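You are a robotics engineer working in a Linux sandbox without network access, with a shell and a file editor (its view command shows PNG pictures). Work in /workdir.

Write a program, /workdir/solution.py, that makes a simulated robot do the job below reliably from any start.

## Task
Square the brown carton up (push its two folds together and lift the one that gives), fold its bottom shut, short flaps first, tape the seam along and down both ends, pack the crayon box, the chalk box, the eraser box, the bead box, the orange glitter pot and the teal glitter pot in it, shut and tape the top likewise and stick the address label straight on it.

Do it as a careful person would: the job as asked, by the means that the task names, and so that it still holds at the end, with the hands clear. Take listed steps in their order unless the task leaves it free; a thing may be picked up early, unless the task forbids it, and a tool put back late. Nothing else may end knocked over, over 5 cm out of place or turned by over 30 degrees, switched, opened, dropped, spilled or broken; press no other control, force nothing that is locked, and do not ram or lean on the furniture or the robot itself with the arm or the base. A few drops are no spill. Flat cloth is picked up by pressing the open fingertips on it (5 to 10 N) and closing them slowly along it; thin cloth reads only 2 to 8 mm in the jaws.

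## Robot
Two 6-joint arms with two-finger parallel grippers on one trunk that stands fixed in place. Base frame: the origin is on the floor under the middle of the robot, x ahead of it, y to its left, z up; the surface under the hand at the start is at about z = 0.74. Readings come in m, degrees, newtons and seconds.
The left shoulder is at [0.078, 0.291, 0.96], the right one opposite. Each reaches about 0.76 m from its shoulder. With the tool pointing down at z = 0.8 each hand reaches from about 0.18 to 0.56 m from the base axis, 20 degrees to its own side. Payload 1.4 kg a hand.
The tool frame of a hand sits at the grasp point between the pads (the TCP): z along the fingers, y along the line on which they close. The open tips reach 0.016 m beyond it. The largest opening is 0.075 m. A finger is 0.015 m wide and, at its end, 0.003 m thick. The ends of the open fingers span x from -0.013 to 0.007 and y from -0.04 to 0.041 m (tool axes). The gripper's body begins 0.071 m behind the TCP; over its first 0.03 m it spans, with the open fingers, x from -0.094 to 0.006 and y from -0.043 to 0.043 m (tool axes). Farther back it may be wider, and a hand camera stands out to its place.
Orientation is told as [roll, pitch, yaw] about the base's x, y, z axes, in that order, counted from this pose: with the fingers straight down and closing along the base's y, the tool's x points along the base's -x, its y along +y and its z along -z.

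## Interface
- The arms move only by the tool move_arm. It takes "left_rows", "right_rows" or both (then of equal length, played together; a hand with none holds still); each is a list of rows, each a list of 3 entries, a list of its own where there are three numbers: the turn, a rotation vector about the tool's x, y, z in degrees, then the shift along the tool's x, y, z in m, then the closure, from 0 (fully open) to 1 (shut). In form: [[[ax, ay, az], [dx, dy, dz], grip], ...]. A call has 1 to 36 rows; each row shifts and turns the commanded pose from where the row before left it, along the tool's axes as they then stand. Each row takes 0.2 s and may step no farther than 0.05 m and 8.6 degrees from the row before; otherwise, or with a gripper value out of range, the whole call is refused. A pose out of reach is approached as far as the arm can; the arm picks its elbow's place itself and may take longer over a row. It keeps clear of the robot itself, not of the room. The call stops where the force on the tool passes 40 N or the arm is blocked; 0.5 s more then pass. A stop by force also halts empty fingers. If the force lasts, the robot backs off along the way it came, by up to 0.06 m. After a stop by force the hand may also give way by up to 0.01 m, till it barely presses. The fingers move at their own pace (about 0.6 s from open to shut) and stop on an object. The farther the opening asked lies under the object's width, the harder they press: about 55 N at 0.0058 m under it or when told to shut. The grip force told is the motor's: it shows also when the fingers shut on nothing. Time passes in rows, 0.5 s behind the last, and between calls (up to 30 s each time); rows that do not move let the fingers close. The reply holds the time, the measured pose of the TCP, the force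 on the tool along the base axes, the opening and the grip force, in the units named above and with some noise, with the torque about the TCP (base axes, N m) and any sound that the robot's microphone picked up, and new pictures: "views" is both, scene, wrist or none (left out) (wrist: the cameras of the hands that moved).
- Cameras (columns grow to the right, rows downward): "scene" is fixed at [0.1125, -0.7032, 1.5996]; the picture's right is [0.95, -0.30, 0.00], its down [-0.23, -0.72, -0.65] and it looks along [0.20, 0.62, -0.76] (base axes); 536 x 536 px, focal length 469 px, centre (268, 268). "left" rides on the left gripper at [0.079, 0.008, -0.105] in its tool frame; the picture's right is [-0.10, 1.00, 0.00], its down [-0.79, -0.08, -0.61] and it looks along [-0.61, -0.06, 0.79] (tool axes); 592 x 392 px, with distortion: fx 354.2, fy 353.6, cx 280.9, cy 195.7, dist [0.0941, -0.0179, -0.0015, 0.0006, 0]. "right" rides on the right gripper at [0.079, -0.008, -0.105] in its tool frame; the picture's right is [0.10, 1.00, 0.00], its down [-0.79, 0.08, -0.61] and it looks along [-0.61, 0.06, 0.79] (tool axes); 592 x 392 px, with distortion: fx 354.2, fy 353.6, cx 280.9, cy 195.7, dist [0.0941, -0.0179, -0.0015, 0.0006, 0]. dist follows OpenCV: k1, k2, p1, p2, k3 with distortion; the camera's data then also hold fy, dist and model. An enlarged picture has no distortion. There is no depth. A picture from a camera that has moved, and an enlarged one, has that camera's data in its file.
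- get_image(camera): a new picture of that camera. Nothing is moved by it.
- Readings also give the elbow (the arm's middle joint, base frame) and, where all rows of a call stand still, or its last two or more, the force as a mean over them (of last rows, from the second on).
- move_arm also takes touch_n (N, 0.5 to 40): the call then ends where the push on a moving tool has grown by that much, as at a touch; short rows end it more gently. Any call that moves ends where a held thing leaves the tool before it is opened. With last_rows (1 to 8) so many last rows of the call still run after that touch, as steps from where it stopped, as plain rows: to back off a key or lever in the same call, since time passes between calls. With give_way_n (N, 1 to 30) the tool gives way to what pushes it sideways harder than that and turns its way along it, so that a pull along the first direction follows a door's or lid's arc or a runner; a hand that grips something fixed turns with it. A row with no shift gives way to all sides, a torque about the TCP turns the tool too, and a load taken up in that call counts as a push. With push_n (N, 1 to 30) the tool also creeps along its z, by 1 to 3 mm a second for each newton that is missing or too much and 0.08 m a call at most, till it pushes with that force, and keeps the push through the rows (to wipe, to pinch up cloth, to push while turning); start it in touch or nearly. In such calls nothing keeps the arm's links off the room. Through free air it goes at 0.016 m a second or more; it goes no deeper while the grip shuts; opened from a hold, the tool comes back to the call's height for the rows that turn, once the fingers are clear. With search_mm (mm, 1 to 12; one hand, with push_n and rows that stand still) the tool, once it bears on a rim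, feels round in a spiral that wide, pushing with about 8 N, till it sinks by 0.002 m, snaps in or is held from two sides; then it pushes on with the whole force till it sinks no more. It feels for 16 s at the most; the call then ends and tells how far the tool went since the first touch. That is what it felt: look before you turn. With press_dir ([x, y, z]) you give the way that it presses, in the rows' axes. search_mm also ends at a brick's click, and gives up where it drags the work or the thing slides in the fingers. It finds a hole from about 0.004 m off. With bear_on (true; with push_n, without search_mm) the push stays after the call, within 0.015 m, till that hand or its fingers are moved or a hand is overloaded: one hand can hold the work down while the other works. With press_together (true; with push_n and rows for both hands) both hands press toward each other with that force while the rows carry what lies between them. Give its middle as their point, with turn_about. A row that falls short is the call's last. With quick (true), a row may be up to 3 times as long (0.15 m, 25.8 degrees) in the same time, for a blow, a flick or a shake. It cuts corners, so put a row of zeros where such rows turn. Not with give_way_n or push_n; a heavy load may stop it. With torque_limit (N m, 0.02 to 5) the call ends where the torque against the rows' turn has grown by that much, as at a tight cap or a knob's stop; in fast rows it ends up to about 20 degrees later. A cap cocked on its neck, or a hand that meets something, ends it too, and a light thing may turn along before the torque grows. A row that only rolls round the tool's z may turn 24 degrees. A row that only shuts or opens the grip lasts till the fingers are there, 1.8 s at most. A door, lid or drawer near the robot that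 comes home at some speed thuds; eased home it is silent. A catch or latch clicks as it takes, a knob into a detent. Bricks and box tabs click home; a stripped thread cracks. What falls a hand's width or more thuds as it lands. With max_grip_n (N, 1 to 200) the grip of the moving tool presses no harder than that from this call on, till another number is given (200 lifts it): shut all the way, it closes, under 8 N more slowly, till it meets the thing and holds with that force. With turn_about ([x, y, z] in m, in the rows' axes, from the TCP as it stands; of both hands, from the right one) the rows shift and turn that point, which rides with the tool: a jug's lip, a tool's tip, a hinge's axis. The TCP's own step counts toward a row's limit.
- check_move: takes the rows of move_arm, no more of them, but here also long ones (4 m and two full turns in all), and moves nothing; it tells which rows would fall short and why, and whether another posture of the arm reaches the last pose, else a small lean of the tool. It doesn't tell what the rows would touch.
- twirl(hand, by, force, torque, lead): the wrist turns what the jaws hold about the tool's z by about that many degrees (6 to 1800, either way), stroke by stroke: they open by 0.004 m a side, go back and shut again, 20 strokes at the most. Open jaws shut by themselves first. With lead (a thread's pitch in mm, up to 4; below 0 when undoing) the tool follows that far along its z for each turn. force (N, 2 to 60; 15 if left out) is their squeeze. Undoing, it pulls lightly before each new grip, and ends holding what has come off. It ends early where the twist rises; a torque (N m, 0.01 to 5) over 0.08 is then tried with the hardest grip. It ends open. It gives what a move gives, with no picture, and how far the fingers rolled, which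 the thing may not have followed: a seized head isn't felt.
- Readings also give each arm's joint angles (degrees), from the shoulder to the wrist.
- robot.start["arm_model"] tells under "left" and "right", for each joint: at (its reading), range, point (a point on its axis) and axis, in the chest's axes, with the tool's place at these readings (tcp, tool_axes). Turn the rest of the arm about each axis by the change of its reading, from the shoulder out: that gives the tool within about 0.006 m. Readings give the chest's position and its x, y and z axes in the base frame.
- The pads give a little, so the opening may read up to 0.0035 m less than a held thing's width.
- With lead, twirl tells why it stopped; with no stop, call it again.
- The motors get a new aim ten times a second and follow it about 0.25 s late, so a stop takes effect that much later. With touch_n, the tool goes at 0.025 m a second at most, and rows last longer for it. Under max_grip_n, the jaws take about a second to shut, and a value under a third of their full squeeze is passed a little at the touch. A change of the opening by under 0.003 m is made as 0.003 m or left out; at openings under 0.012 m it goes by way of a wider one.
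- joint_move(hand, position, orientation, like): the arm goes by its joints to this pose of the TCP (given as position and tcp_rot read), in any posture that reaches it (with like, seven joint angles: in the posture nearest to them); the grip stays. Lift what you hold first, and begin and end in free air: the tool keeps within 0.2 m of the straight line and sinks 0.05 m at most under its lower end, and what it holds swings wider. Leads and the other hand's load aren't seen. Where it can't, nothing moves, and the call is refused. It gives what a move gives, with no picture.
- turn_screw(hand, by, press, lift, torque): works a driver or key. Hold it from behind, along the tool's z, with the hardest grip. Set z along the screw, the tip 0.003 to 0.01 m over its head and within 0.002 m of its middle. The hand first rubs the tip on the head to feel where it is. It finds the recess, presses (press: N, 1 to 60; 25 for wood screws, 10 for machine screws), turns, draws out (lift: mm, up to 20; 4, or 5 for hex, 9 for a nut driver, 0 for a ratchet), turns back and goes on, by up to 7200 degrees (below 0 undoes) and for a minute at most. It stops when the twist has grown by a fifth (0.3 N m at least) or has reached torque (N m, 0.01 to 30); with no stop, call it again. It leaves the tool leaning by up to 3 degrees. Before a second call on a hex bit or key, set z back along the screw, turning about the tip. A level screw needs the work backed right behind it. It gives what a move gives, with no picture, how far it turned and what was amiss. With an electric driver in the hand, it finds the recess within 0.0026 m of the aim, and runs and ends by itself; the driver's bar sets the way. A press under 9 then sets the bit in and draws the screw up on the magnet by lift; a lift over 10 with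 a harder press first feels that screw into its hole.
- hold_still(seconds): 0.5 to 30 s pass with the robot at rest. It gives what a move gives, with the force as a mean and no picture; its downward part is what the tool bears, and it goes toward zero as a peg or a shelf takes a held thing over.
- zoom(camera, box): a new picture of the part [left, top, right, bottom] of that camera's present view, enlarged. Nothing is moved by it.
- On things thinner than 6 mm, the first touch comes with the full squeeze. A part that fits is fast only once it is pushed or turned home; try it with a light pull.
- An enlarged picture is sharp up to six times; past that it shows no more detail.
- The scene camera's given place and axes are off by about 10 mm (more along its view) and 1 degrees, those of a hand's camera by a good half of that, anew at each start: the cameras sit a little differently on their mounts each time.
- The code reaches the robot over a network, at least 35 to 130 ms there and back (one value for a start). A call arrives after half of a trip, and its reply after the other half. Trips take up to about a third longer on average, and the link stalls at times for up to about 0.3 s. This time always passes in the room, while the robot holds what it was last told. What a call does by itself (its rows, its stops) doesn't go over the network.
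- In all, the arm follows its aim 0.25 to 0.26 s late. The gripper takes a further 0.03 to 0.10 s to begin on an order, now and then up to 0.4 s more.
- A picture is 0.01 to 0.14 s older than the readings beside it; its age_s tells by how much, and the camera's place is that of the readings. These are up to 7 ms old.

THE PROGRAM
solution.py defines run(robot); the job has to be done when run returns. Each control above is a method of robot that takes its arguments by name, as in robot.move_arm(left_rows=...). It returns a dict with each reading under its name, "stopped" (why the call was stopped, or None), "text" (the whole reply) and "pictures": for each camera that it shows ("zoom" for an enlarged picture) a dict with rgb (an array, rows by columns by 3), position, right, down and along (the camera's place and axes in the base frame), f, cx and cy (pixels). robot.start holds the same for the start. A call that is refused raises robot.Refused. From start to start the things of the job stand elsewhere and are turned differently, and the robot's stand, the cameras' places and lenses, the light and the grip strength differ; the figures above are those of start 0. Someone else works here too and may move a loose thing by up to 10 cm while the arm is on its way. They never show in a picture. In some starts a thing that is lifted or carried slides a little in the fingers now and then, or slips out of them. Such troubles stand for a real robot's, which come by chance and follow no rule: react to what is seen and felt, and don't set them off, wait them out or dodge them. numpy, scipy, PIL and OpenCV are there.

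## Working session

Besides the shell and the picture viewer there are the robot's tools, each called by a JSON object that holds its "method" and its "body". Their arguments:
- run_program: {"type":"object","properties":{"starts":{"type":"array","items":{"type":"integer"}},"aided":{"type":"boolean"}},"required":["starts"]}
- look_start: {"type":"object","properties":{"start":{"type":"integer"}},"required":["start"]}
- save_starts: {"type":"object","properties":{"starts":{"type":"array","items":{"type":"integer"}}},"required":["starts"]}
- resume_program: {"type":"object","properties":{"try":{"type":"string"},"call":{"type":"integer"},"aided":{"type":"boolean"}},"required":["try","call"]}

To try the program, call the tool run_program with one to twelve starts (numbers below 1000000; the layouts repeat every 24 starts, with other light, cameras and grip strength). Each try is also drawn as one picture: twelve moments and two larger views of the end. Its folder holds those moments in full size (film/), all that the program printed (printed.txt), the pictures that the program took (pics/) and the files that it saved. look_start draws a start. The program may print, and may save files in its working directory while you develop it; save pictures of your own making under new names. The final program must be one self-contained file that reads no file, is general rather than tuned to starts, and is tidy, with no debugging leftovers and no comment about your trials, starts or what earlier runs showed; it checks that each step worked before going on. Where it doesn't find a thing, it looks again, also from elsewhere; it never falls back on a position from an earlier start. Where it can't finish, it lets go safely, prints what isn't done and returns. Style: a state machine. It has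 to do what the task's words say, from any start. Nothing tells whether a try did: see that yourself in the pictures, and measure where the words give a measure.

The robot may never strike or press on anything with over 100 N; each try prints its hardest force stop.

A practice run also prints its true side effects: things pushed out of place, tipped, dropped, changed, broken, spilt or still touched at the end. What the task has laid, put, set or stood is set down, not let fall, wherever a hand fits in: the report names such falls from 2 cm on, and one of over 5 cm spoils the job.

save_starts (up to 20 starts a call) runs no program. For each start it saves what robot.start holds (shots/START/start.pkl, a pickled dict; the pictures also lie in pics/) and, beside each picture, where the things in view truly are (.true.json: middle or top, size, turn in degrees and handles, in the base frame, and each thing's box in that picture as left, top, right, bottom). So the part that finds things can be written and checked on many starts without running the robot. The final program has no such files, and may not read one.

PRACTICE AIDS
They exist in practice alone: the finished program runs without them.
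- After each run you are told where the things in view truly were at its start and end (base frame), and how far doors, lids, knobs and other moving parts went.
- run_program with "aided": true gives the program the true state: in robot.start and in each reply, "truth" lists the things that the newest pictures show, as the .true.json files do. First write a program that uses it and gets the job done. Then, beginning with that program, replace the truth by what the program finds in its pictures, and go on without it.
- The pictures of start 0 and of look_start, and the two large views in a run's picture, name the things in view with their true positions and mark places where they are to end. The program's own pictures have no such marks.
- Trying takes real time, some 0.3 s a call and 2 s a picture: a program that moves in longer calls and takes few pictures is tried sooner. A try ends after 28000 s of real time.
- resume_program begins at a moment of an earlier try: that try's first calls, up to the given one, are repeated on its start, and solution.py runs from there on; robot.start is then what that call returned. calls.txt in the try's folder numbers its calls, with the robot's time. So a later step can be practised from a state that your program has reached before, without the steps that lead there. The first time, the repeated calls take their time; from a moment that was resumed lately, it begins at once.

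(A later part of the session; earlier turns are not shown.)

View /workdir/tmp/m.png

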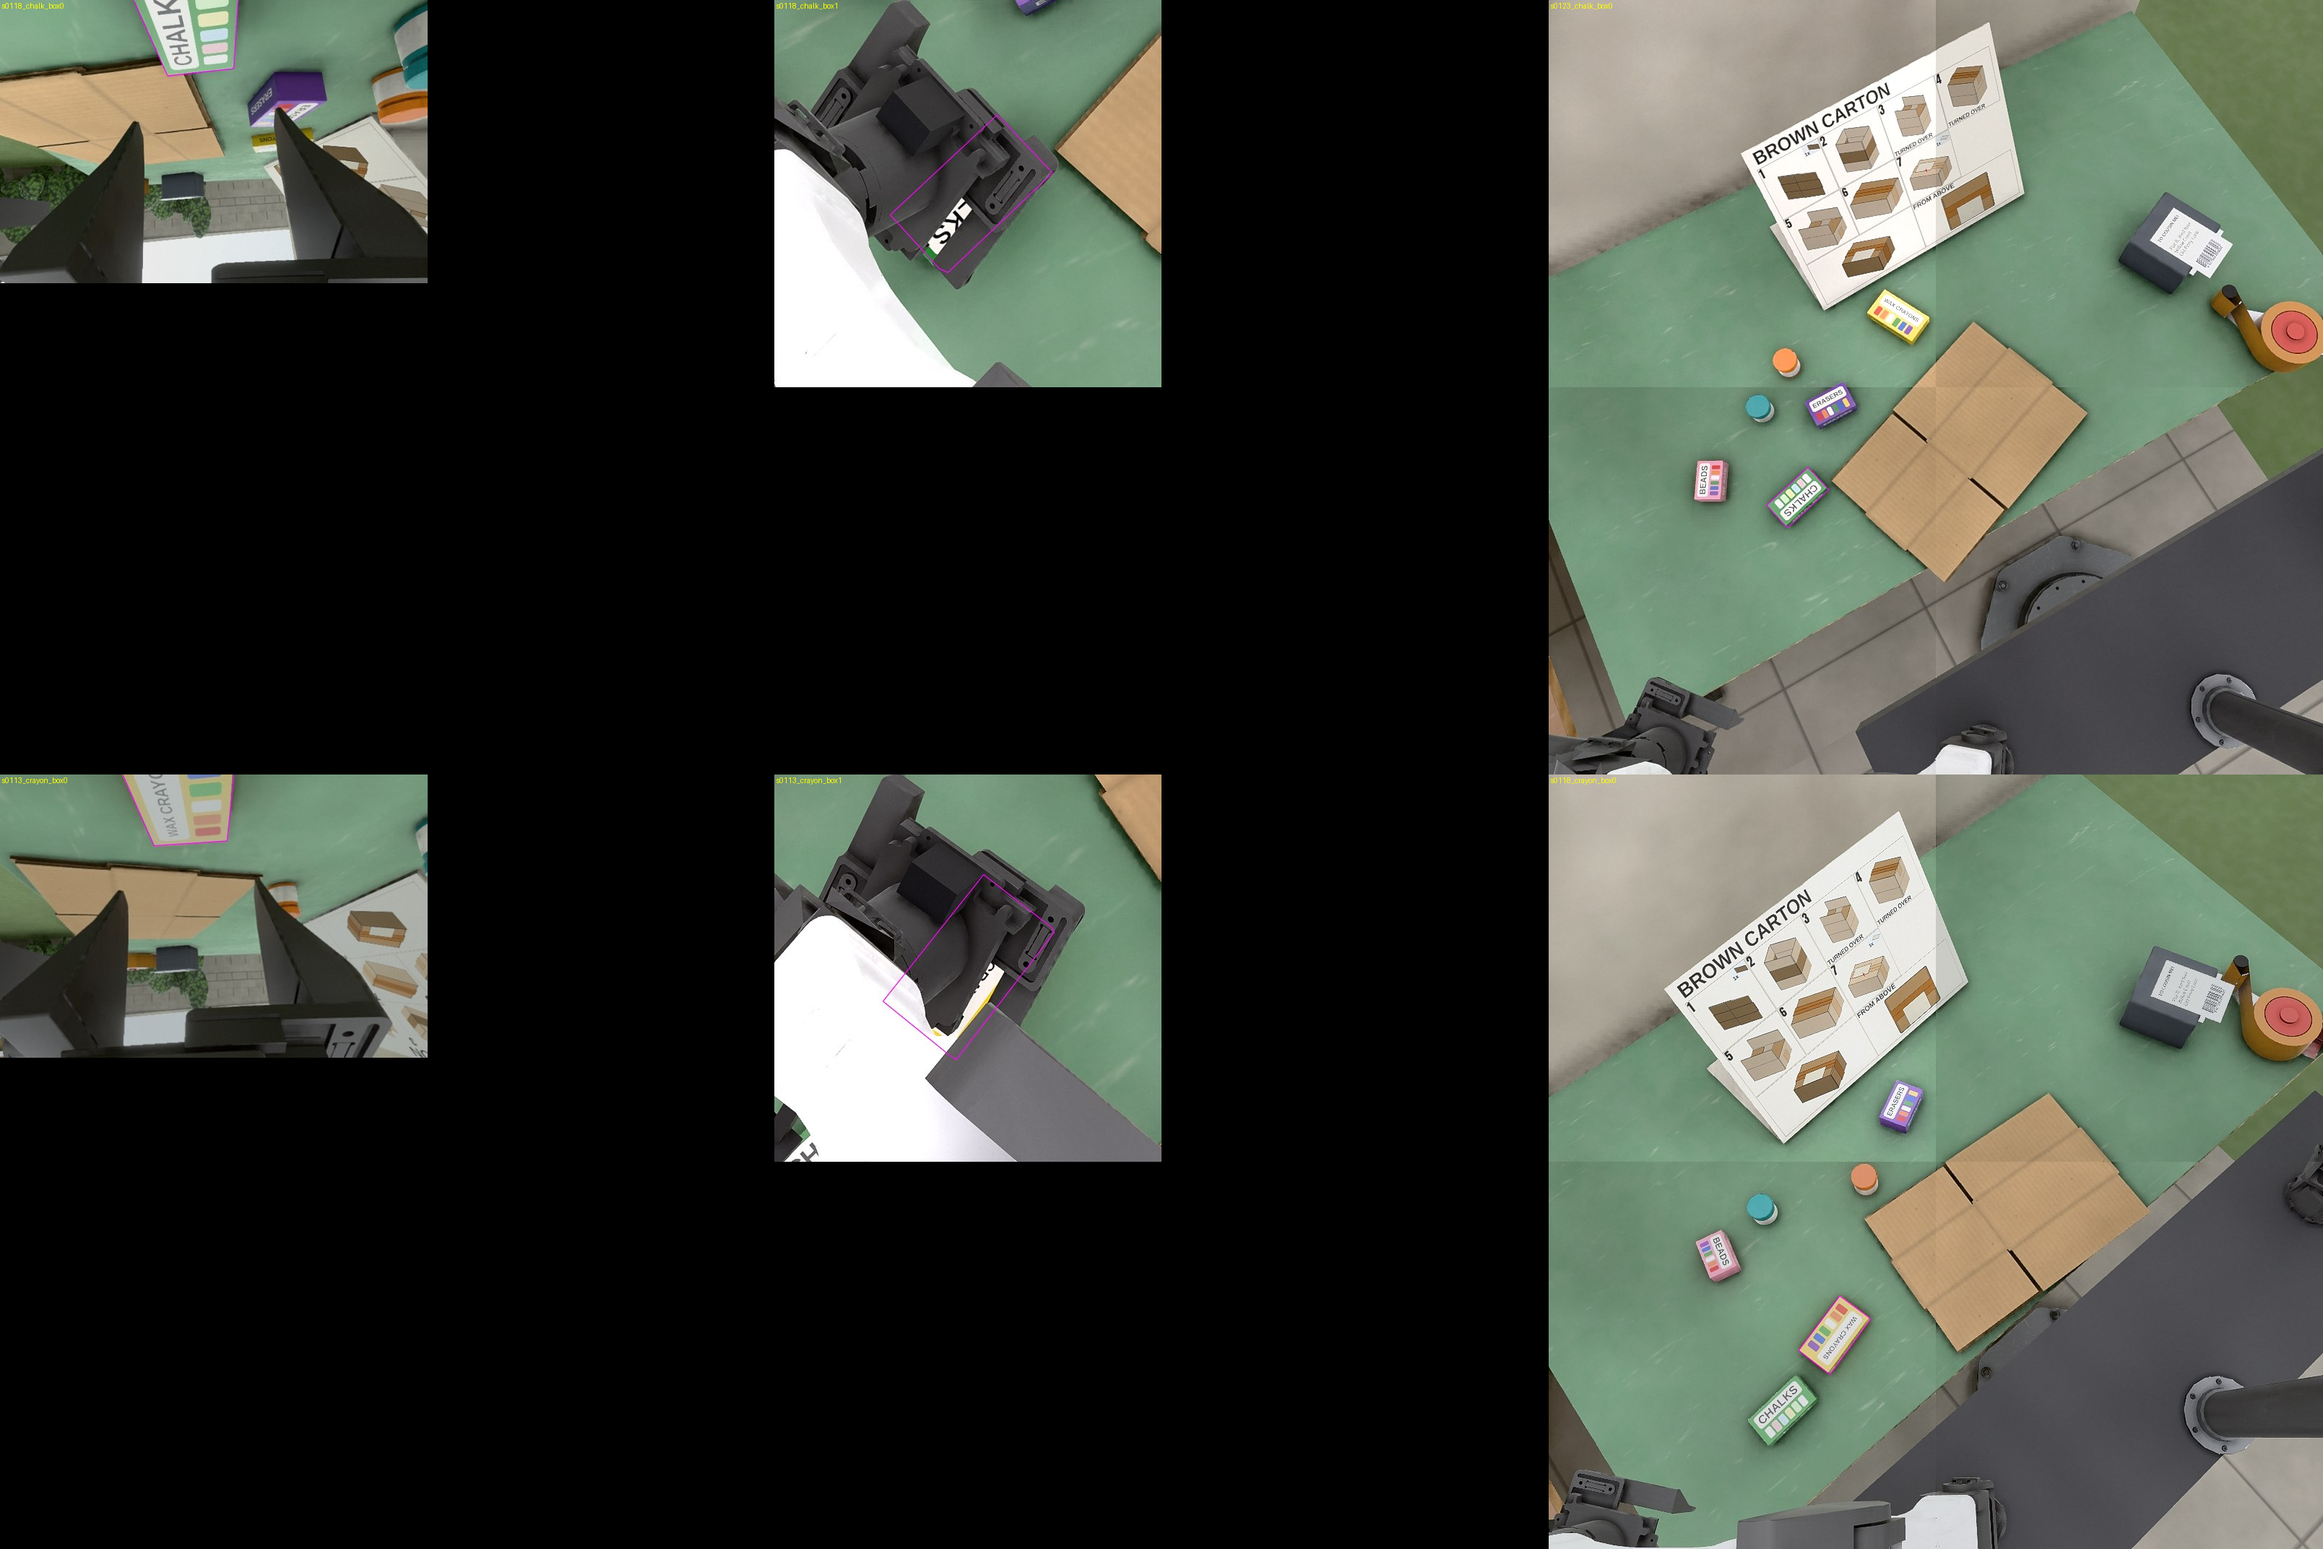

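```bash
cd /workdir && W=260 dev/r.sh 134_start54 110 127 | grep -v "^ *File\|^    [a-z^~]"; echo; W=260 dev/r.sh 134_start57 580 602 | grep -v "^ *File\|^    [a-z^~]"; echo; W=260 dev/r.sh 134_start65 420 463; ls runs/134_start54/ | tail -20
```

```text
   #110 gun (238,-345) 71 o0.88 c1.55 s0.54 err (-3,5) 1
== make_room #111 t171 wall 223
  grip crayon box False Grip(turn=0, along=np.float64(0.026), height=np.float64(0.007), tilt=34, skew=-6, lean=0) 11
   #116 crayon box (310,311) -3 o0.42 c1.47 s0.43 err (-5,1) 1
  #123 t185 move_arm !! stopped in row 3 (left hand): the force on the tool passed its limit at 42 N (the readings are from after the stop); the commanded pose is now the measured one stopped in row 3 (left hand): the force on the tool passed its limit at 42 N
#123 t185 trouble l (327,310,745) e(0,0,0) r(0,0,0) f(0,0,0) w66 F12 L(0,0,0) | r (133,-599,934) e(1,3,0) r(0,0,0) f(-1,0,0) w50 F0 L(10,-9,10)
   #124 trouble T(405,64,733) -2 tilt85 
TROUBLE make_room stopped in row 3 (left hand): the force on the tool passed its limit at 42 N (the readings are from  @make_room:2851>take:2833>pick:1980>shut:739>move:690>play:641
#124 t185 trouble l (327,310,745) e(0,0,0) r(0,0,0) f(0,0,0) w66 F12 L(0,0,0) | r (133,-599,934) e(1,3,0) r(0,0,0) f(-1,0,0) w50 F0 L(10,-9,10)
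   #125 trouble T(405,64,733) -2 tilt85 
TROUBLE let_go 'NoneType' object has no attribute 'inverse' Traceback (most recent call last):
                 ~~~~~~~~~~~~~~~~~~~~~~~~~^^
       ~~~~~~~~~^^^^^^^^^^^^^
           ~~~~^^^^^^^^^^^^^^^^^^^^^^^^^^^^^^^^^^^^^
<run_path>.Trouble: stopped in row 3 (left hand): the force on the tool passed its limit at 42 N (the readings are from 

During handling of the above exception, another exception occurred:

Traceback (most recent call last):
AttributeError: 'NoneType' object has no attribute 'inverse'

#125 t185 trouble l (327,310,745) e(0,0,0) r(0,0,0) f(0,0,0) w66 F12 L(0,0,0) | r (133,-599,934) e(1,3,0) r(0,0,0) f(-1,0,0) w50 F0 L(10,-9,10)
   #126 trouble T(405,64,733) -2 tilt85 
TROUBLE let_go 'NoneType' object has no attribute 'inverse' Traceback (most recent call last):
                 ~~~~~~~~~~~~~~~~~~~~~~~~~^^
       ~~~~~~~~~^^^^^^^^^^^^^
           ~~~~^^^^^^^^^^^^^^^^^^^^^^^^^^^^^^^^^^^^^
<run_path>.Trouble: stopped in row 3 (left hand): the force on the tool passed its limit at 42 N (the readings are from 

During handling of the above exception, another exception occurred:

Traceback (most recent call last):
AttributeError: 'NoneType' object has no attribute 'inverse'

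#126 t185 trouble l (327,310,745) e(0,0,0) r(0,0,0) f(0,0,0) w66 F12 L(0,0,0) | r (133,-599,934) e(1,3,0) r(0,0,0) f(-1,0,0) w50 F0 L(10,-9,10)
   #127 trouble T(405,64,733) -2 tilt85 
TROUBLE let_go 'NoneType' object has no attribute 'inverse' Traceback (most recent call last):
                 ~~~~~~~~~~~~~~~~~~~~~~~~~^^
       ~~~~~~~~~^^^^^^^^^^^^^
           ~~~~^^^^^^^^^^^^^^^^^^^^^^^^^^^^^^^^^^^^^
<run_path>.Trouble: stopped in row 3 (left hand): the force on the tool passed its limit at 42 N (the readings are from 

During handling of the above exception, another exception occurred:

Traceback (most recent call last):
AttributeError: 'NoneType' object has no attribute 'inverse'

== make_room #127 t185 wall 236
end #127 t185 wall 236 ['square the carton up', 'fold the bottom shut and tape it', 'pack the crayon box', 'pack the chalk box', 'pack the eraser box', 'pack the bead box', 'pack the orange glitter pot', 'pack the teal glitter pot', 'fold the top shut and tape


#586 t1205 clamp l (504,71,763) e(-4,0,-10) r(0,1,0) f(-5,-7,2) w0 F9 L(-10,9,-10) | r (405,-52,772) e(2,-3,-1) r(0,0,-1) f(13,15,-11) w0 F12 L(10,-12,10)
#587 t1206 clamp l (504,71,764) e(-4,-1,-10) r(0,1,0) f(-5,-7,2) w0 F13 L(-10,9,-10) | r (405,-52,772) e(2,-3,-1) r(0,0,-1) f(13,15,-11) w0 F12 L(10,-12,10)
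#588 t1207 clamp l (484,59,763) e(-10,1,-10) r(0,3,0) f(-4,-8,1) w0 F14 L(-10,9,-10) | r (392,-69,765) e(-1,-4,-8) r(-1,1,-1) f(0,3,6) w0 F6 L(-10,9,-10)
#589 t1208 clamp l (469,44,764) e(-10,1,-9) r(0,3,0) f(-4,-8,0) w0 F14 L(-10,9,-10) | r (381,-86,766) e(-1,-4,-7) r(-1,1,-1) f(-1,2,8) w0 F8 L(-10,9,-10)
   #591 carton (472,-51,788) -33 th90 (-1,2,0,1) o0.97 c1.95 s1.00 |  Kb:90 Fb:90 Rb:90
== centre #591 t1210 wall 1490
== pack #591 t1210 wall 1490
  grip crayon box True Grip(turn=180, along=np.float64(0.026), height=np.float64(0.007), tilt=38, skew=0, lean=0) 17
  grip crayon box True Grip(turn=180, along=np.float64(0.026), height=np.float64(0.007), tilt=38, skew=0, lean=0) 17
   #597 crayon box (310,288) 133 o0.36 c1.47 s0.27 err (-2,3) 1
  #598 t1223 move_arm !! stopped in row 2 (left hand): the force on the tool passed its limit at 40 N (the readings are from after the stop); the commanded pose is now the measured one stopped in row 2 (left hand): the force on the tool passed its limit at 40 
#598 t1223 trouble l (318,267,766) e(0,0,0) r(0,0,0) f(0,0,0) w74 F2 L(0,0,0) | r (369,-98,791) e(-2,-2,-2) r(0,0,0) f(-2,-1,1) w0 F0 L(-10,9,10)
   #599 trouble T(471,-53,788) -34  Kb:90 Fb:90 Lb:90 Rb:90
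TROUBLE pack stopped in row 2 (left hand): the force on the tool passed its limit at 40 N (the readings are from  @pack:3003>take:2833>pick:1976>move:690>play:641
#599 t1223 trouble l (318,267,766) e(0,0,0) r(0,0,0) f(0,0,0) w74 F2 L(0,0,0) | r (369,-98,791) e(-2,-2,-2) r(0,0,0) f(-2,-1,1) w0 F0 L(-10,9,10)
   #600 trouble T(471,-53,788) -34  Kb:90 Fb:90 Lb:90 Rb:90
TROUBLE let_go 'NoneType' object has no attribute 'inverse' Traceback (most recent call last):
                 ~~~~~~~~~~~~~~~~~~~~~~~~~^^
           ~~~~~~~~~^^^^^^^^^^^^^^^
           ~~~~^^^^^^^^^^^^^^^^^^^^^^^^^^^^^^^^^^^^^
<run_path>.Trouble: stopped in row 2 (left hand): the force on the tool passed its limit at 40 N (the readings are from 

During handling of the above exception, another exception occurred:

Traceback (most recent call last):
AttributeError: 'NoneType' object has no attribute 'inverse'

#600 t1223 trouble l (318,267,766) e(0,0,0) r(0,0,0) f(0,0,0) w74 F2 L(0,0,0) | r (369,-98,791) e(-2,-2,-2) r(0,0,0) f(-2,-1,1) w0 F0 L(-10,9,10)
   #601 trouble T(471,-53,788) -34  Kb:90 Fb:90 Lb:90 Rb:90
TROUBLE let_go 'NoneType' object has no attribute 'inverse' Traceback (most recent call last):
                 ~~~~~~~~~~~~~~~~~~~~~~~~~^^
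           ~~~~~~~~~^^^^^^^^^^^^^^^
           ~~~~^^^^^^^^^^^^^^^^^^^^^^^^^^^^^^^^^^^^^
<run_path>.Trouble: stopped in row 2 (left hand): the force on the tool passed its limit at 40 N (the readings are from 

During handling of the above exception, another exception occurred:

Traceback (most recent call last):
AttributeError: 'NoneType' object has no attribute 'inverse'

#601 t1223 trouble l (318,267,766) e(0,0,0) r(0,0,0) f(0,0,0) w74 F2 L(0,0,0) | r (369,-98,791) e(-2,-2,-2) r(0,0,0) f(-2,-1,1) w0 F0 L(-10,9,10)
   #602 trouble T(471,-53,788) -34  Kb:90 Fb:90 Lb:90 Rb:90
TROUBLE let_go 'NoneType' object has no attribute 'inverse' Traceback (most recent call last):
                 ~~~~~~~~~~~~~~~~~~~~~~~~~^^
           ~~~~~~~~~^^^^^^^^^^^^^^^
           ~~~~^^^^^^^^^^^^^^^^^^^^^^^^^^^^^^^^^^^^^
<run_path>.Trouble: stopped in row 2 (left hand): the force on the tool passed its limit at 40 N (the readings are from 

During handling of the above exception, another exception occurred:

Traceback (most recent call last):
AttributeError: 'NoneType' object has no attribute 'inverse'

== centre #602 t1223 wall 1502
end #602 t1223 wall 1502 ['pack the crayon box', 'pack the chalk box', 'pack the eraser box', 'pack the bead box', 'pack the orange glitter pot', 'pack the teal glitter pot', 'fold the top shut and tape it', 'stick the label on', 'put the tape gun back']


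   #427 carton (471,-45,861) -41 th90 (90,90,90,90) o0.95 c1.56 s2.84 |  Fb:90 Lb:90
   #427 carton (497,-61,849) -36 th90 (0,0,0,0) o0.86 c1.12 s2.89 |  Fb:90 Lb:90
  tape on lid 0.1
== centre #427 t854 wall 1112
== pack #427 t854 wall 1112
  grip crayon box True Grip(turn=0, along=np.float64(0.026), height=np.float64(0.0106), tilt=42, skew=-24, lean=-12) 12
  grip crayon box True Grip(turn=0, along=np.float64(0.026), height=np.float64(0.0106), tilt=42, skew=-24, lean=-12) 12
   #432 crayon box (634,486) 109 o0.43 c1.48 s0.32 err (1,2) 0
#440 t884 shut l (627,512,756) e(2,1,5) r(0,-1,0) f(0,1,-2) w56 F5 L(21,-7,9)
  #441 t886 move_arm !! stopped in row 5 (left hand): the held thing left the tool; the commanded pose is now the measured one stopped in row 5 (left hand): the held thing left the tool; the commanded pose is now the measured one
#442 t888 trouble l (625,510,807) e(-1,-1,-4) r(0,1,0) f(-1,0,0) w5 F4 L(-10,-9,10) | r (129,-605,935) e(-2,-3,1) r(0,0,0) f(0,1,0) w74 F0 L(10,-9,10)
   #443 trouble  
TROUBLE pack the crayon box is not held @pack:3003>take:2834
== centre #448 t896 wall 1141
== pack #448 t896 wall 1141
   #452 crayon box (624,486) 95 o0.47 c1.58 s1.00 err (3,-3) -1
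  grip crayon box True Grip(turn=0, along=np.float64(0.026), height=np.float64(0.0088), tilt=42, skew=-18, lean=-6) 12
  grip crayon box True Grip(turn=0, along=np.float64(0.026), height=np.float64(0.0088), tilt=42, skew=-18, lean=-6) 12
   #458 crayon box (665,547) 93 o0.61 c1.66 s1.15 err (2,3) 0
== pack #458 t905 wall 1150
  grip crayon box True Grip(turn=0, along=np.float64(0.026), height=np.float64(0.0106), tilt=50, skew=-24, lean=-12) 11
  grip crayon box True Grip(turn=0, along=np.float64(0.026), height=np.float64(0.0106), tilt=50, skew=-24, lean=-12) 11
#458 t905 trouble l (620,512,805) e(-1,0,-3) r(0,0,0) f(1,1,-1) w75 F9 L(-9,1,-4) | r (129,-605,935) e(-2,-3,1) r(0,0,0) f(0,1,0) w74 F1 L(10,-9,10)
   #459 trouble  
TROUBLE pack the left arm cannot reach @pack:3003>take:2825>travel:888
== centre #463 t912 wall 1156
end #463 t912 wall 1156 ['pack the crayon box', 'pack the chalk box', 'pack the eraser box', 'pack the bead box', 'pack the orange glitter pot', 'pack the teal glitter pot', 'fold the top shut and tape it', 'stick the label on', 'put the tape gun back']

d0094_gun0.pkl
d0110_gun0.pkl
d0116_crayon_box0.pkl
d0116_crayon_box1.pkl
film
film.png
log.txt
pics
printed.txt
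s0014_card0.jpg
s0088_card0.jpg
s0094_gun0.jpg
s0110_gun0.jpg
s0116_crayon_box0.jpg
s0116_crayon_box1.jpg
s0124_trouble.jpg
s0125_trouble.jpg
s0126_trouble.jpg
s0127_trouble.jpg
solution.py
```

```bash
cd /workdir && python3 dev/mont.py tmp/m.png 3 1 runs/134_start54/s0116_crayon_box0.jpg runs/134_start54/s0116_crayon_box1.jpg runs/134_start54/s0124_trouble.jpg runs/134_start57/s0597_crayon_box0.jpg runs/134_start57/s0597_crayon_box1.jpg runs/134_start57/s0599_trouble.jpg; sed -n 1,94p src/b_arm.py; tail -8 runs/134_start54/calls.txt | cut -c1-250; cat dev/off.py
```

```text
# ---------------------------------------------------------------- the arms

DOWN = np.diag([-1.0, 1.0, -1.0])
TIP = vec(-0.003, 0, 0.016)
WIDEST = 0.075
LIMITS = vec((-148, 173), (-88, 118), (2, 175), (-88, 88), (2, 178), (-118, 118))
FRICTION = vec(0.25, 1.05, 0.9, 1.05, 0.95, 0.9)
WIND_UP = 0.075
STIFFNESS = np.radians(vec(80, 80, 80, 10, 10, 10))

# An arm's errors: joint zeros, shift and tilt of its foot, sag of four joints under their load,
# shift and tilt of its camera. The usual values, and how far they may lie from them.
USUAL_ERRORS = vec(0, 0, .3, 1.2, .8, 0, .006, 0, 0, 0, -.8, 0, .06, .04, .45, .9, 0, 0, 0, 0, 0, 0)
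ERROR_SPREAD = vec(.3, .8, .6, 1.5, 1.5, 6, .006, .005, .005, .5, .6, .3, .06, .08, .2, .4,
                   .005, .005, .005, .45, .45, .45)

# Balls that cover the hand, in the tool's axes: x, y, z, radius.
FINGER_BALLS = vec((-.003, .002, .008, .008), (-.002, .004, -.008, .008), (-.017, .004, -.009, .008),
                   (-.005, .008, -.026, .011), (-.029, .007, -.028, .011), (-.008, .012, -.05, .014),
                   (-.042, .011, -.045, .013), (-.063, .011, -.055, .012), (-.082, .011, -.061, .011))
TIP_BALLS = [9, 10, 11, 18, 19, 20]
PALM_BALLS = vec(*[(x, y, -.086, .017) for x in (-.009, -.044, -.079) for y in (-.031, 0, .031)],
                 (-.044, 0, -.125, .036), (-.082, 0, -.118, .018), (.018, 0, -.122, .011),
                 (.046, 0, -.12, .011), (.082, 0, -.116, .021))


def chain(hand, q):
    """Tool places, tool axes, points along the links and joint loads for rows of joint angles."""
    s = SIDE[hand]
    q = np.atleast_2d(q)[:, :, None]
    out = cos(q[:, 0]) * X - s * sin(q[:, 0]) * Y
    across = np.cross(Z, out)

    def pitched(angle):
        return cos(angle) * out - sin(angle) * Z, sin(angle) * out + cos(angle) * Z

    shoulder = vec(.06, .3 * s, .96) + .02 * out
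    elbow = shoulder + .264 * pitched(q[:, 1])[1]
    ahead, above = pitched(q[:, 1] + q[:, 2] - 90)
    wrist = elbow + .245 * ahead + .06 * above
    link, up = pitched(q[:, 1] + q[:, 2] + q[:, 3] - 90)
    knuckle = wrist + .074 * link
    swing, roll = s * (q[:, 4] - 90), -s * q[:, 5]
    z = cos(swing) * link + sin(swing) * across
    side = cos(swing) * across - sin(swing) * link
    x = sin(roll) * side - cos(roll) * up
    p = knuckle + .1663 * z + .044 * x
    masses = [(1, 1.47, (shoulder + elbow) / 2), (2, .98, (elbow + wrist) / 2),
              (3, .47, .3 * wrist + .7 * knuckle), (4, 1.0, knuckle + .052 * z)]
    joints = [(1, shoulder, across), (2, elbow, across), (3, wrist, across), (4, knuckle, s * up)]
    loads = [sum((np.cross(middle - at, -9.81 * mass * Z) * axis).sum(1)
                 for link_number, mass, middle in masses if link_number >= number)
             for number, at, axis in joints]
    links = [shoulder, elbow, elbow + .06 * above, wrist, knuckle, knuckle + .055 * up]
    return p, np.stack([x, np.cross(z, x), z], -1), np.stack(links, 1), np.stack(loads, 1)


def joint_angles(hand, pose):
    """The joint angles (elbow up) of one or many tool poses; beyond reach the elbow leaves its range."""
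    s = SIDE[hand]
    x, z = pose.R[..., 0], pose.R[..., 2]
    knuckle = pose.p - .1663 * z - .044 * x - vec(.06, .3 * s, .96)
    out = unit(knuckle * vec(1, 1, 0))
    across = np.cross(Z, out)
    link = unit(z - dot(z, across)[..., None] * across)
    wrist = knuckle - .074 * link - .02 * out
    upper, fore = .264, np.hypot(.245, .06)
    span = (dot(wrist, wrist) - upper ** 2 - fore ** 2) / (2 * upper * fore)
    bend = np.degrees(np.arccos(np.clip(span, -1, 1)))
    q2 = angle_of(wrist[..., 2], dot(wrist, out)) - angle_of(upper + fore * cos(bend), fore * sin(bend))
    q3 = bend + angle_of(.245, .06) - 100 * np.maximum(span - 1, 0)
    q4 = wrap(angle_of(dot(link, out), -link[..., 2]) - q2 - q3 + 90)
    q5 = 90 + s * angle_of(dot(z, link), dot(z, across))
    under = np.cross(across, link)
    q6 = -s * angle_of(dot(under, x), dot(np.cross(under, x), z))
    return np.stack([-s * angle_of(out[..., 0], out[..., 1]), q2, q3, q4, q5, q6], -1)


def levers(hand, q, point):
    """Joint torques (rows) for a newton along each base axis (columns) at a point of the tool."""
    p, R, _, _ = chain(hand, q + .01 * np.vstack([np.zeros(6), np.eye(6)]))
    places = p + R @ point
    return (places[1:] - places[0]) / np.radians(.01)


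def room_in_joints(q):
    """Degrees left to the nearest joint stop, to a straight elbow or to a locked wrist."""
    q = np.asarray(q)
    stops = np.minimum(q - LIMITS[:, 0], LIMITS[:, 1] - q).min(-1)
    return np.minimum(stops, np.minimum((q[..., 2] - 24) / 2, 78 - np.abs(q[..., 4] - 90)))


def foot_error(hand, errors):
120 181.4 s move_arm
121 182.5 s move_arm
122 183.5 s move_arm
123 184.7 s move_arm
124 184.8 s zoom
125 184.9 s zoom
126 185.1 s zoom
127 185.2 s zoom
import sys,json,glob,pickle; sys.path.insert(0,'/workdir/tmp')
from lib import *
np.set_printoptions(precision=3, suppress=True, linewidth=200)
class FakeRobot:
    def __init__(s,n=12): s.start=pickle.load(open('/workdir/shots/%d/start.pkl'%n,'rb'))
def fake_body():
    b=Body(FakeRobot())
    for h,a in b.arms.items(): a.q=a.aim=a.angles(PARK[h])
    return b
def truth(n):
    T={}
    for f in sorted(glob.glob('/workdir/shots/%d/pics/*.true.json'%n)):
        j=json.load(open(f))
        for t in (j['things'] if isinstance(j,dict) else j): T[t['name']]=t
    return T
def log(*a): print(*a)
def ints(v): return '(' + ','.join('%d' % round(x) for x in v) + ')'
import lib; lib.log=log
def why(b,h,poses,obstacles=(),width=None):
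    out=[]
    for P in poses:
        q=b.arms[h].angles(P); m,r=b.arms[h].balls(q[None],width); s='j%s:%.0f'%(ints(q),room_in_joints(q))
        if len(obstacles):
            d=np.array([distance_to(o,m[0])-r for o in obstacles]); k=np.unravel_index(d.argmin(),d.shape); s+=' o%d b%d %.0f'%(k[0],k[1],1000*d.min())
        out.append(s)
    print('   ',' | '.join(out))
lib.ints=ints; lib.dbg=lib.arms=lambda *a,**k: None
EDGE={0:.18,1:.25,2:.20,3:.26,4:.33,5:.31,6:.30,7:.29,8:.27,9:.26,10:.27,11:.34,12:.24,13:.20,14:.30,15:.31,16:.22,17:.38,18:.31,19:.19,20:.30,21:.30,22:.2,23:.21}
def work_spot_of(n):
    x=float(np.clip(.47,EDGE[n]+.125,max(EDGE[n]+.30,.45))); return x,-.05-.5*max(x-.47,0),-38
def flat_truth(T):
    if 'brown carton' in T: t=T['brown carton']; return level(*t['centre'][:2],TABLE,t['yaw'])@level(.0732,0,0,0)
    t=T['brown carton back wall']; return level(*t['centre'][:2],TABLE,heading(t['axis'])+90)@level(-.0765,0,0,0)
import zlib
def _unpack(o):
    if isinstance(o, dict): return {k: _unpack(v) for k, v in o.items()}
    if isinstance(o, list): return [_unpack(v) for v in o]
    if isinstance(o, tuple):
        if o[0] == '__nt__': return getattr(lib,o[1])(*_unpack(o[2]))
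        if o[0] == '__t__': return tuple(_unpack(o[1]))
        x = object.__new__(getattr(lib,o[1])); x.__dict__.update(_unpack(o[2])); return x
    return o
def load_job(path):
    calls, packed, truth = pickle.loads(zlib.decompress(open(glob.glob('/workdir/runs/'+path+'*')[0],'rb').read()))
    job=_unpack(packed); b=job.eyes.body=job.body; b.left,b.right=b.arms['left'],b.arms['right']; return job
```

View /workdir/tmp/m.png

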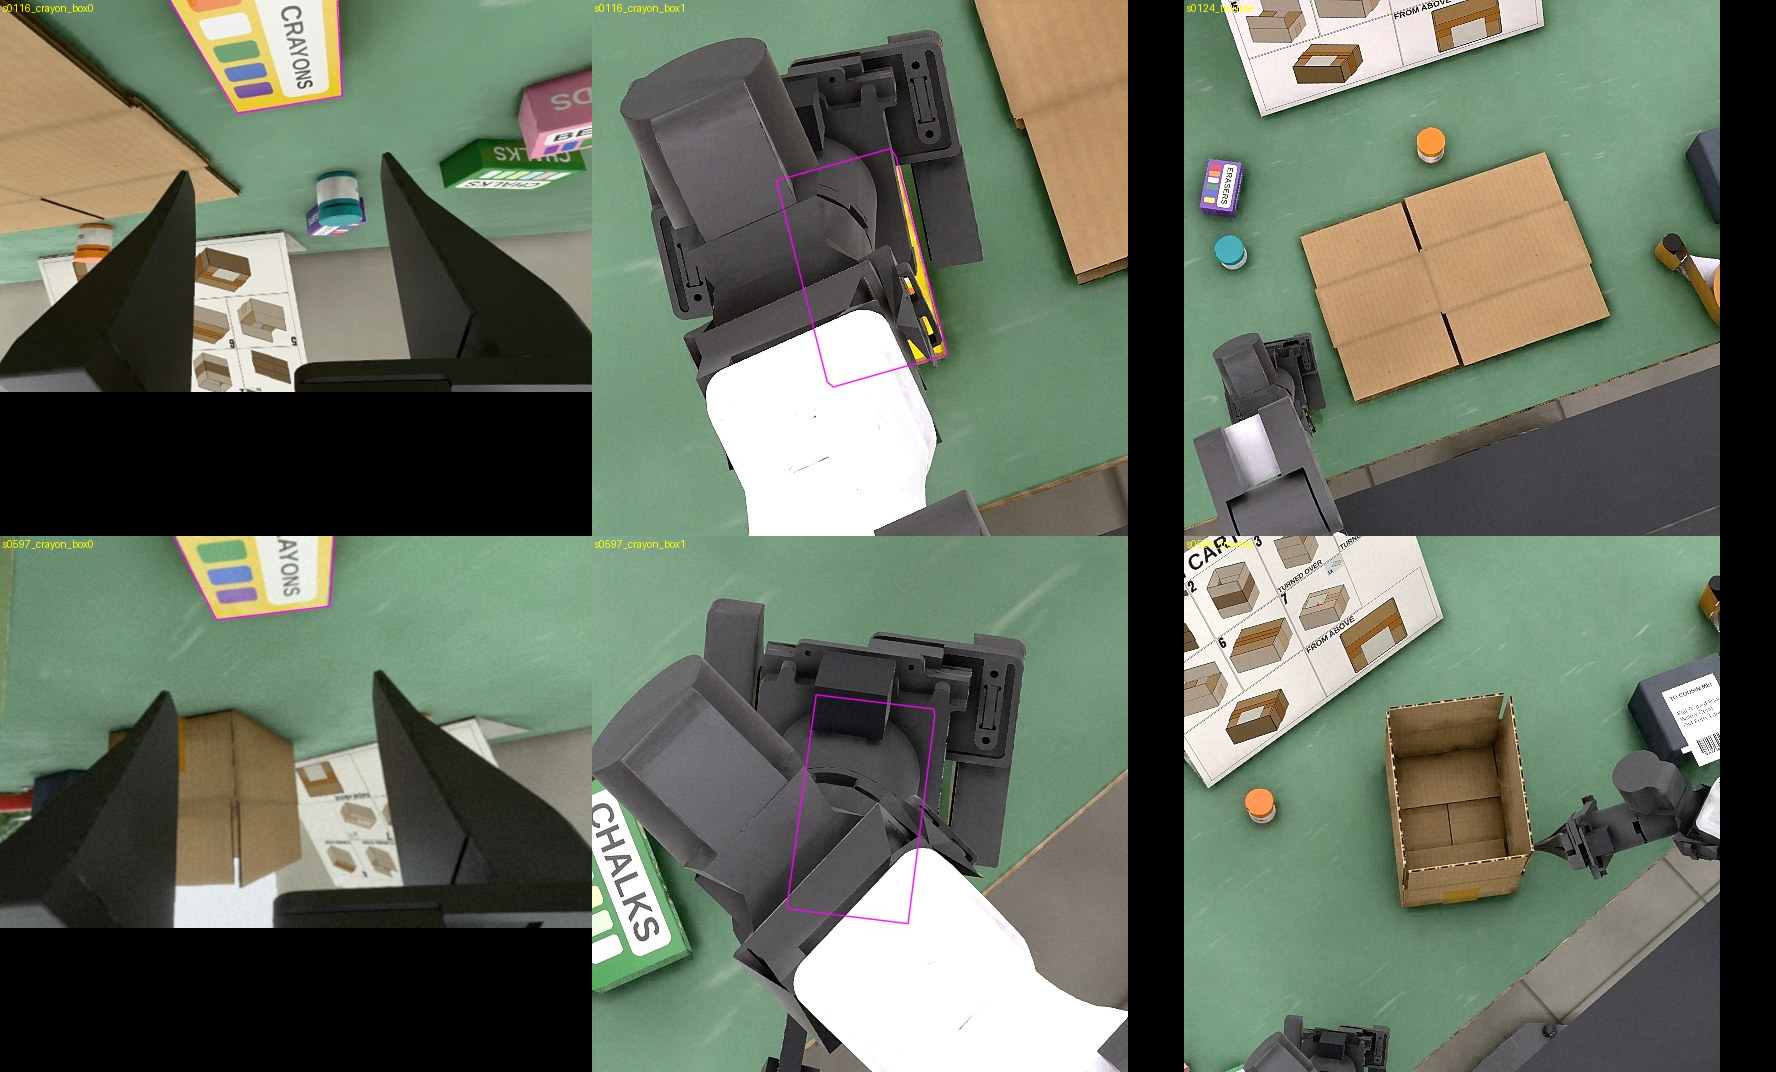

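```bash
cd /workdir && cat src/*.py > tmp/lib.py && cd dev && cat > t.py <<'E'
from off import *
for p in ('134_start54/ck_0127','134_start57/ck_0602'):
    j=load_job(p); b=j.body; a=b.left
    m,r=a.balls(a.q[None]); pz,R,links,_=true_chain('left',a.q,a.errors)
    print(a.q, a.joints); print(links[0]); print('stand', ints(1000*(distance_to(STAND,m[0])-r)[:9]), 'clear', b.clearance('left',a.q[None],[]))
    own=np.linalg.norm(m[0,9:,None]-m[0,None,:3],axis=-1)-r[9:,None]-r[:3]; print('own',own.min(), np.unravel_index(own.argmin(),own.shape))
    J=levers('left',a.q,TIP); print(np.linalg.svd(J)[1])
E
python3 t.py; grep -n "stopped\|force" ../runs/134_start54/printed.txt | head; ls ../runs/134_start54/film | head -20
```

```text
1:make_room: stopped in row 3 (left hand): the force on the tool passed its limit at 42 N (the readings are from 
00_0s.png
01_15s.png
02_33s.png
03_51s.png
04_61s.png
05_72s.png
06_92s.png
07_104s.png
08_118s.png
09_134s.png
10_171s.png
11_185s.pngTraceback (most recent call last):
  File "/workdir/dev/t.py", line 4, in <module>
    m,r=a.balls(a.q[None]); pz,R,links,_=true_chain('left',a.q,a.errors)
                            ^^^^^^^^^^^^
ValueError: not enough values to unpack (expected 4, got 3)
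```

```bash
cd /workdir/dev && sed -i 's/pz,R,links,_=/pz,R,links=/' t.py && python3 t.py; cd ..; python3 dev/mont.py tmp/m.png 2 1 runs/134_start54/film/11_*.png runs/134_start57/film/11_*.png
```

```text
[ -5.22    7.255 164.104 -29.12   82.727 -12.065] [-5.2, 7.3, 0.0, 164.1, -29.1, 82.7, -12.1]
[[0.098 0.303 0.955]
 [0.13  0.305 1.217]
 [0.189 0.311 1.226]
 [0.227 0.315 0.984]
 [0.265 0.319 0.921]
 [0.312 0.323 0.95 ]]
stand (101,180,225,194,137,84,38,67,113) clear [0.005]
own 0.178344364624541 (np.int64(27), np.int64(0))
[0.645 0.332 0.125]
[ -7.387   5.231 157.187  -7.031  59.931 -46.16 ] [-7.3, 5.2, 0.0, 157.2, -7.1, 60.0, -46.1]
[[0.093 0.303 0.957]
 [0.113 0.305 1.221]
 [0.169 0.313 1.239]
 [0.243 0.323 1.005]
 [0.27  0.327 0.937]
 [0.321 0.334 0.957]]
stand (104,183,231,207,153,104,63,72,122) clear [0.039]
own 0.17501910939004167 (np.int64(27), np.int64(0))
[0.622 0.314 0.129]
```

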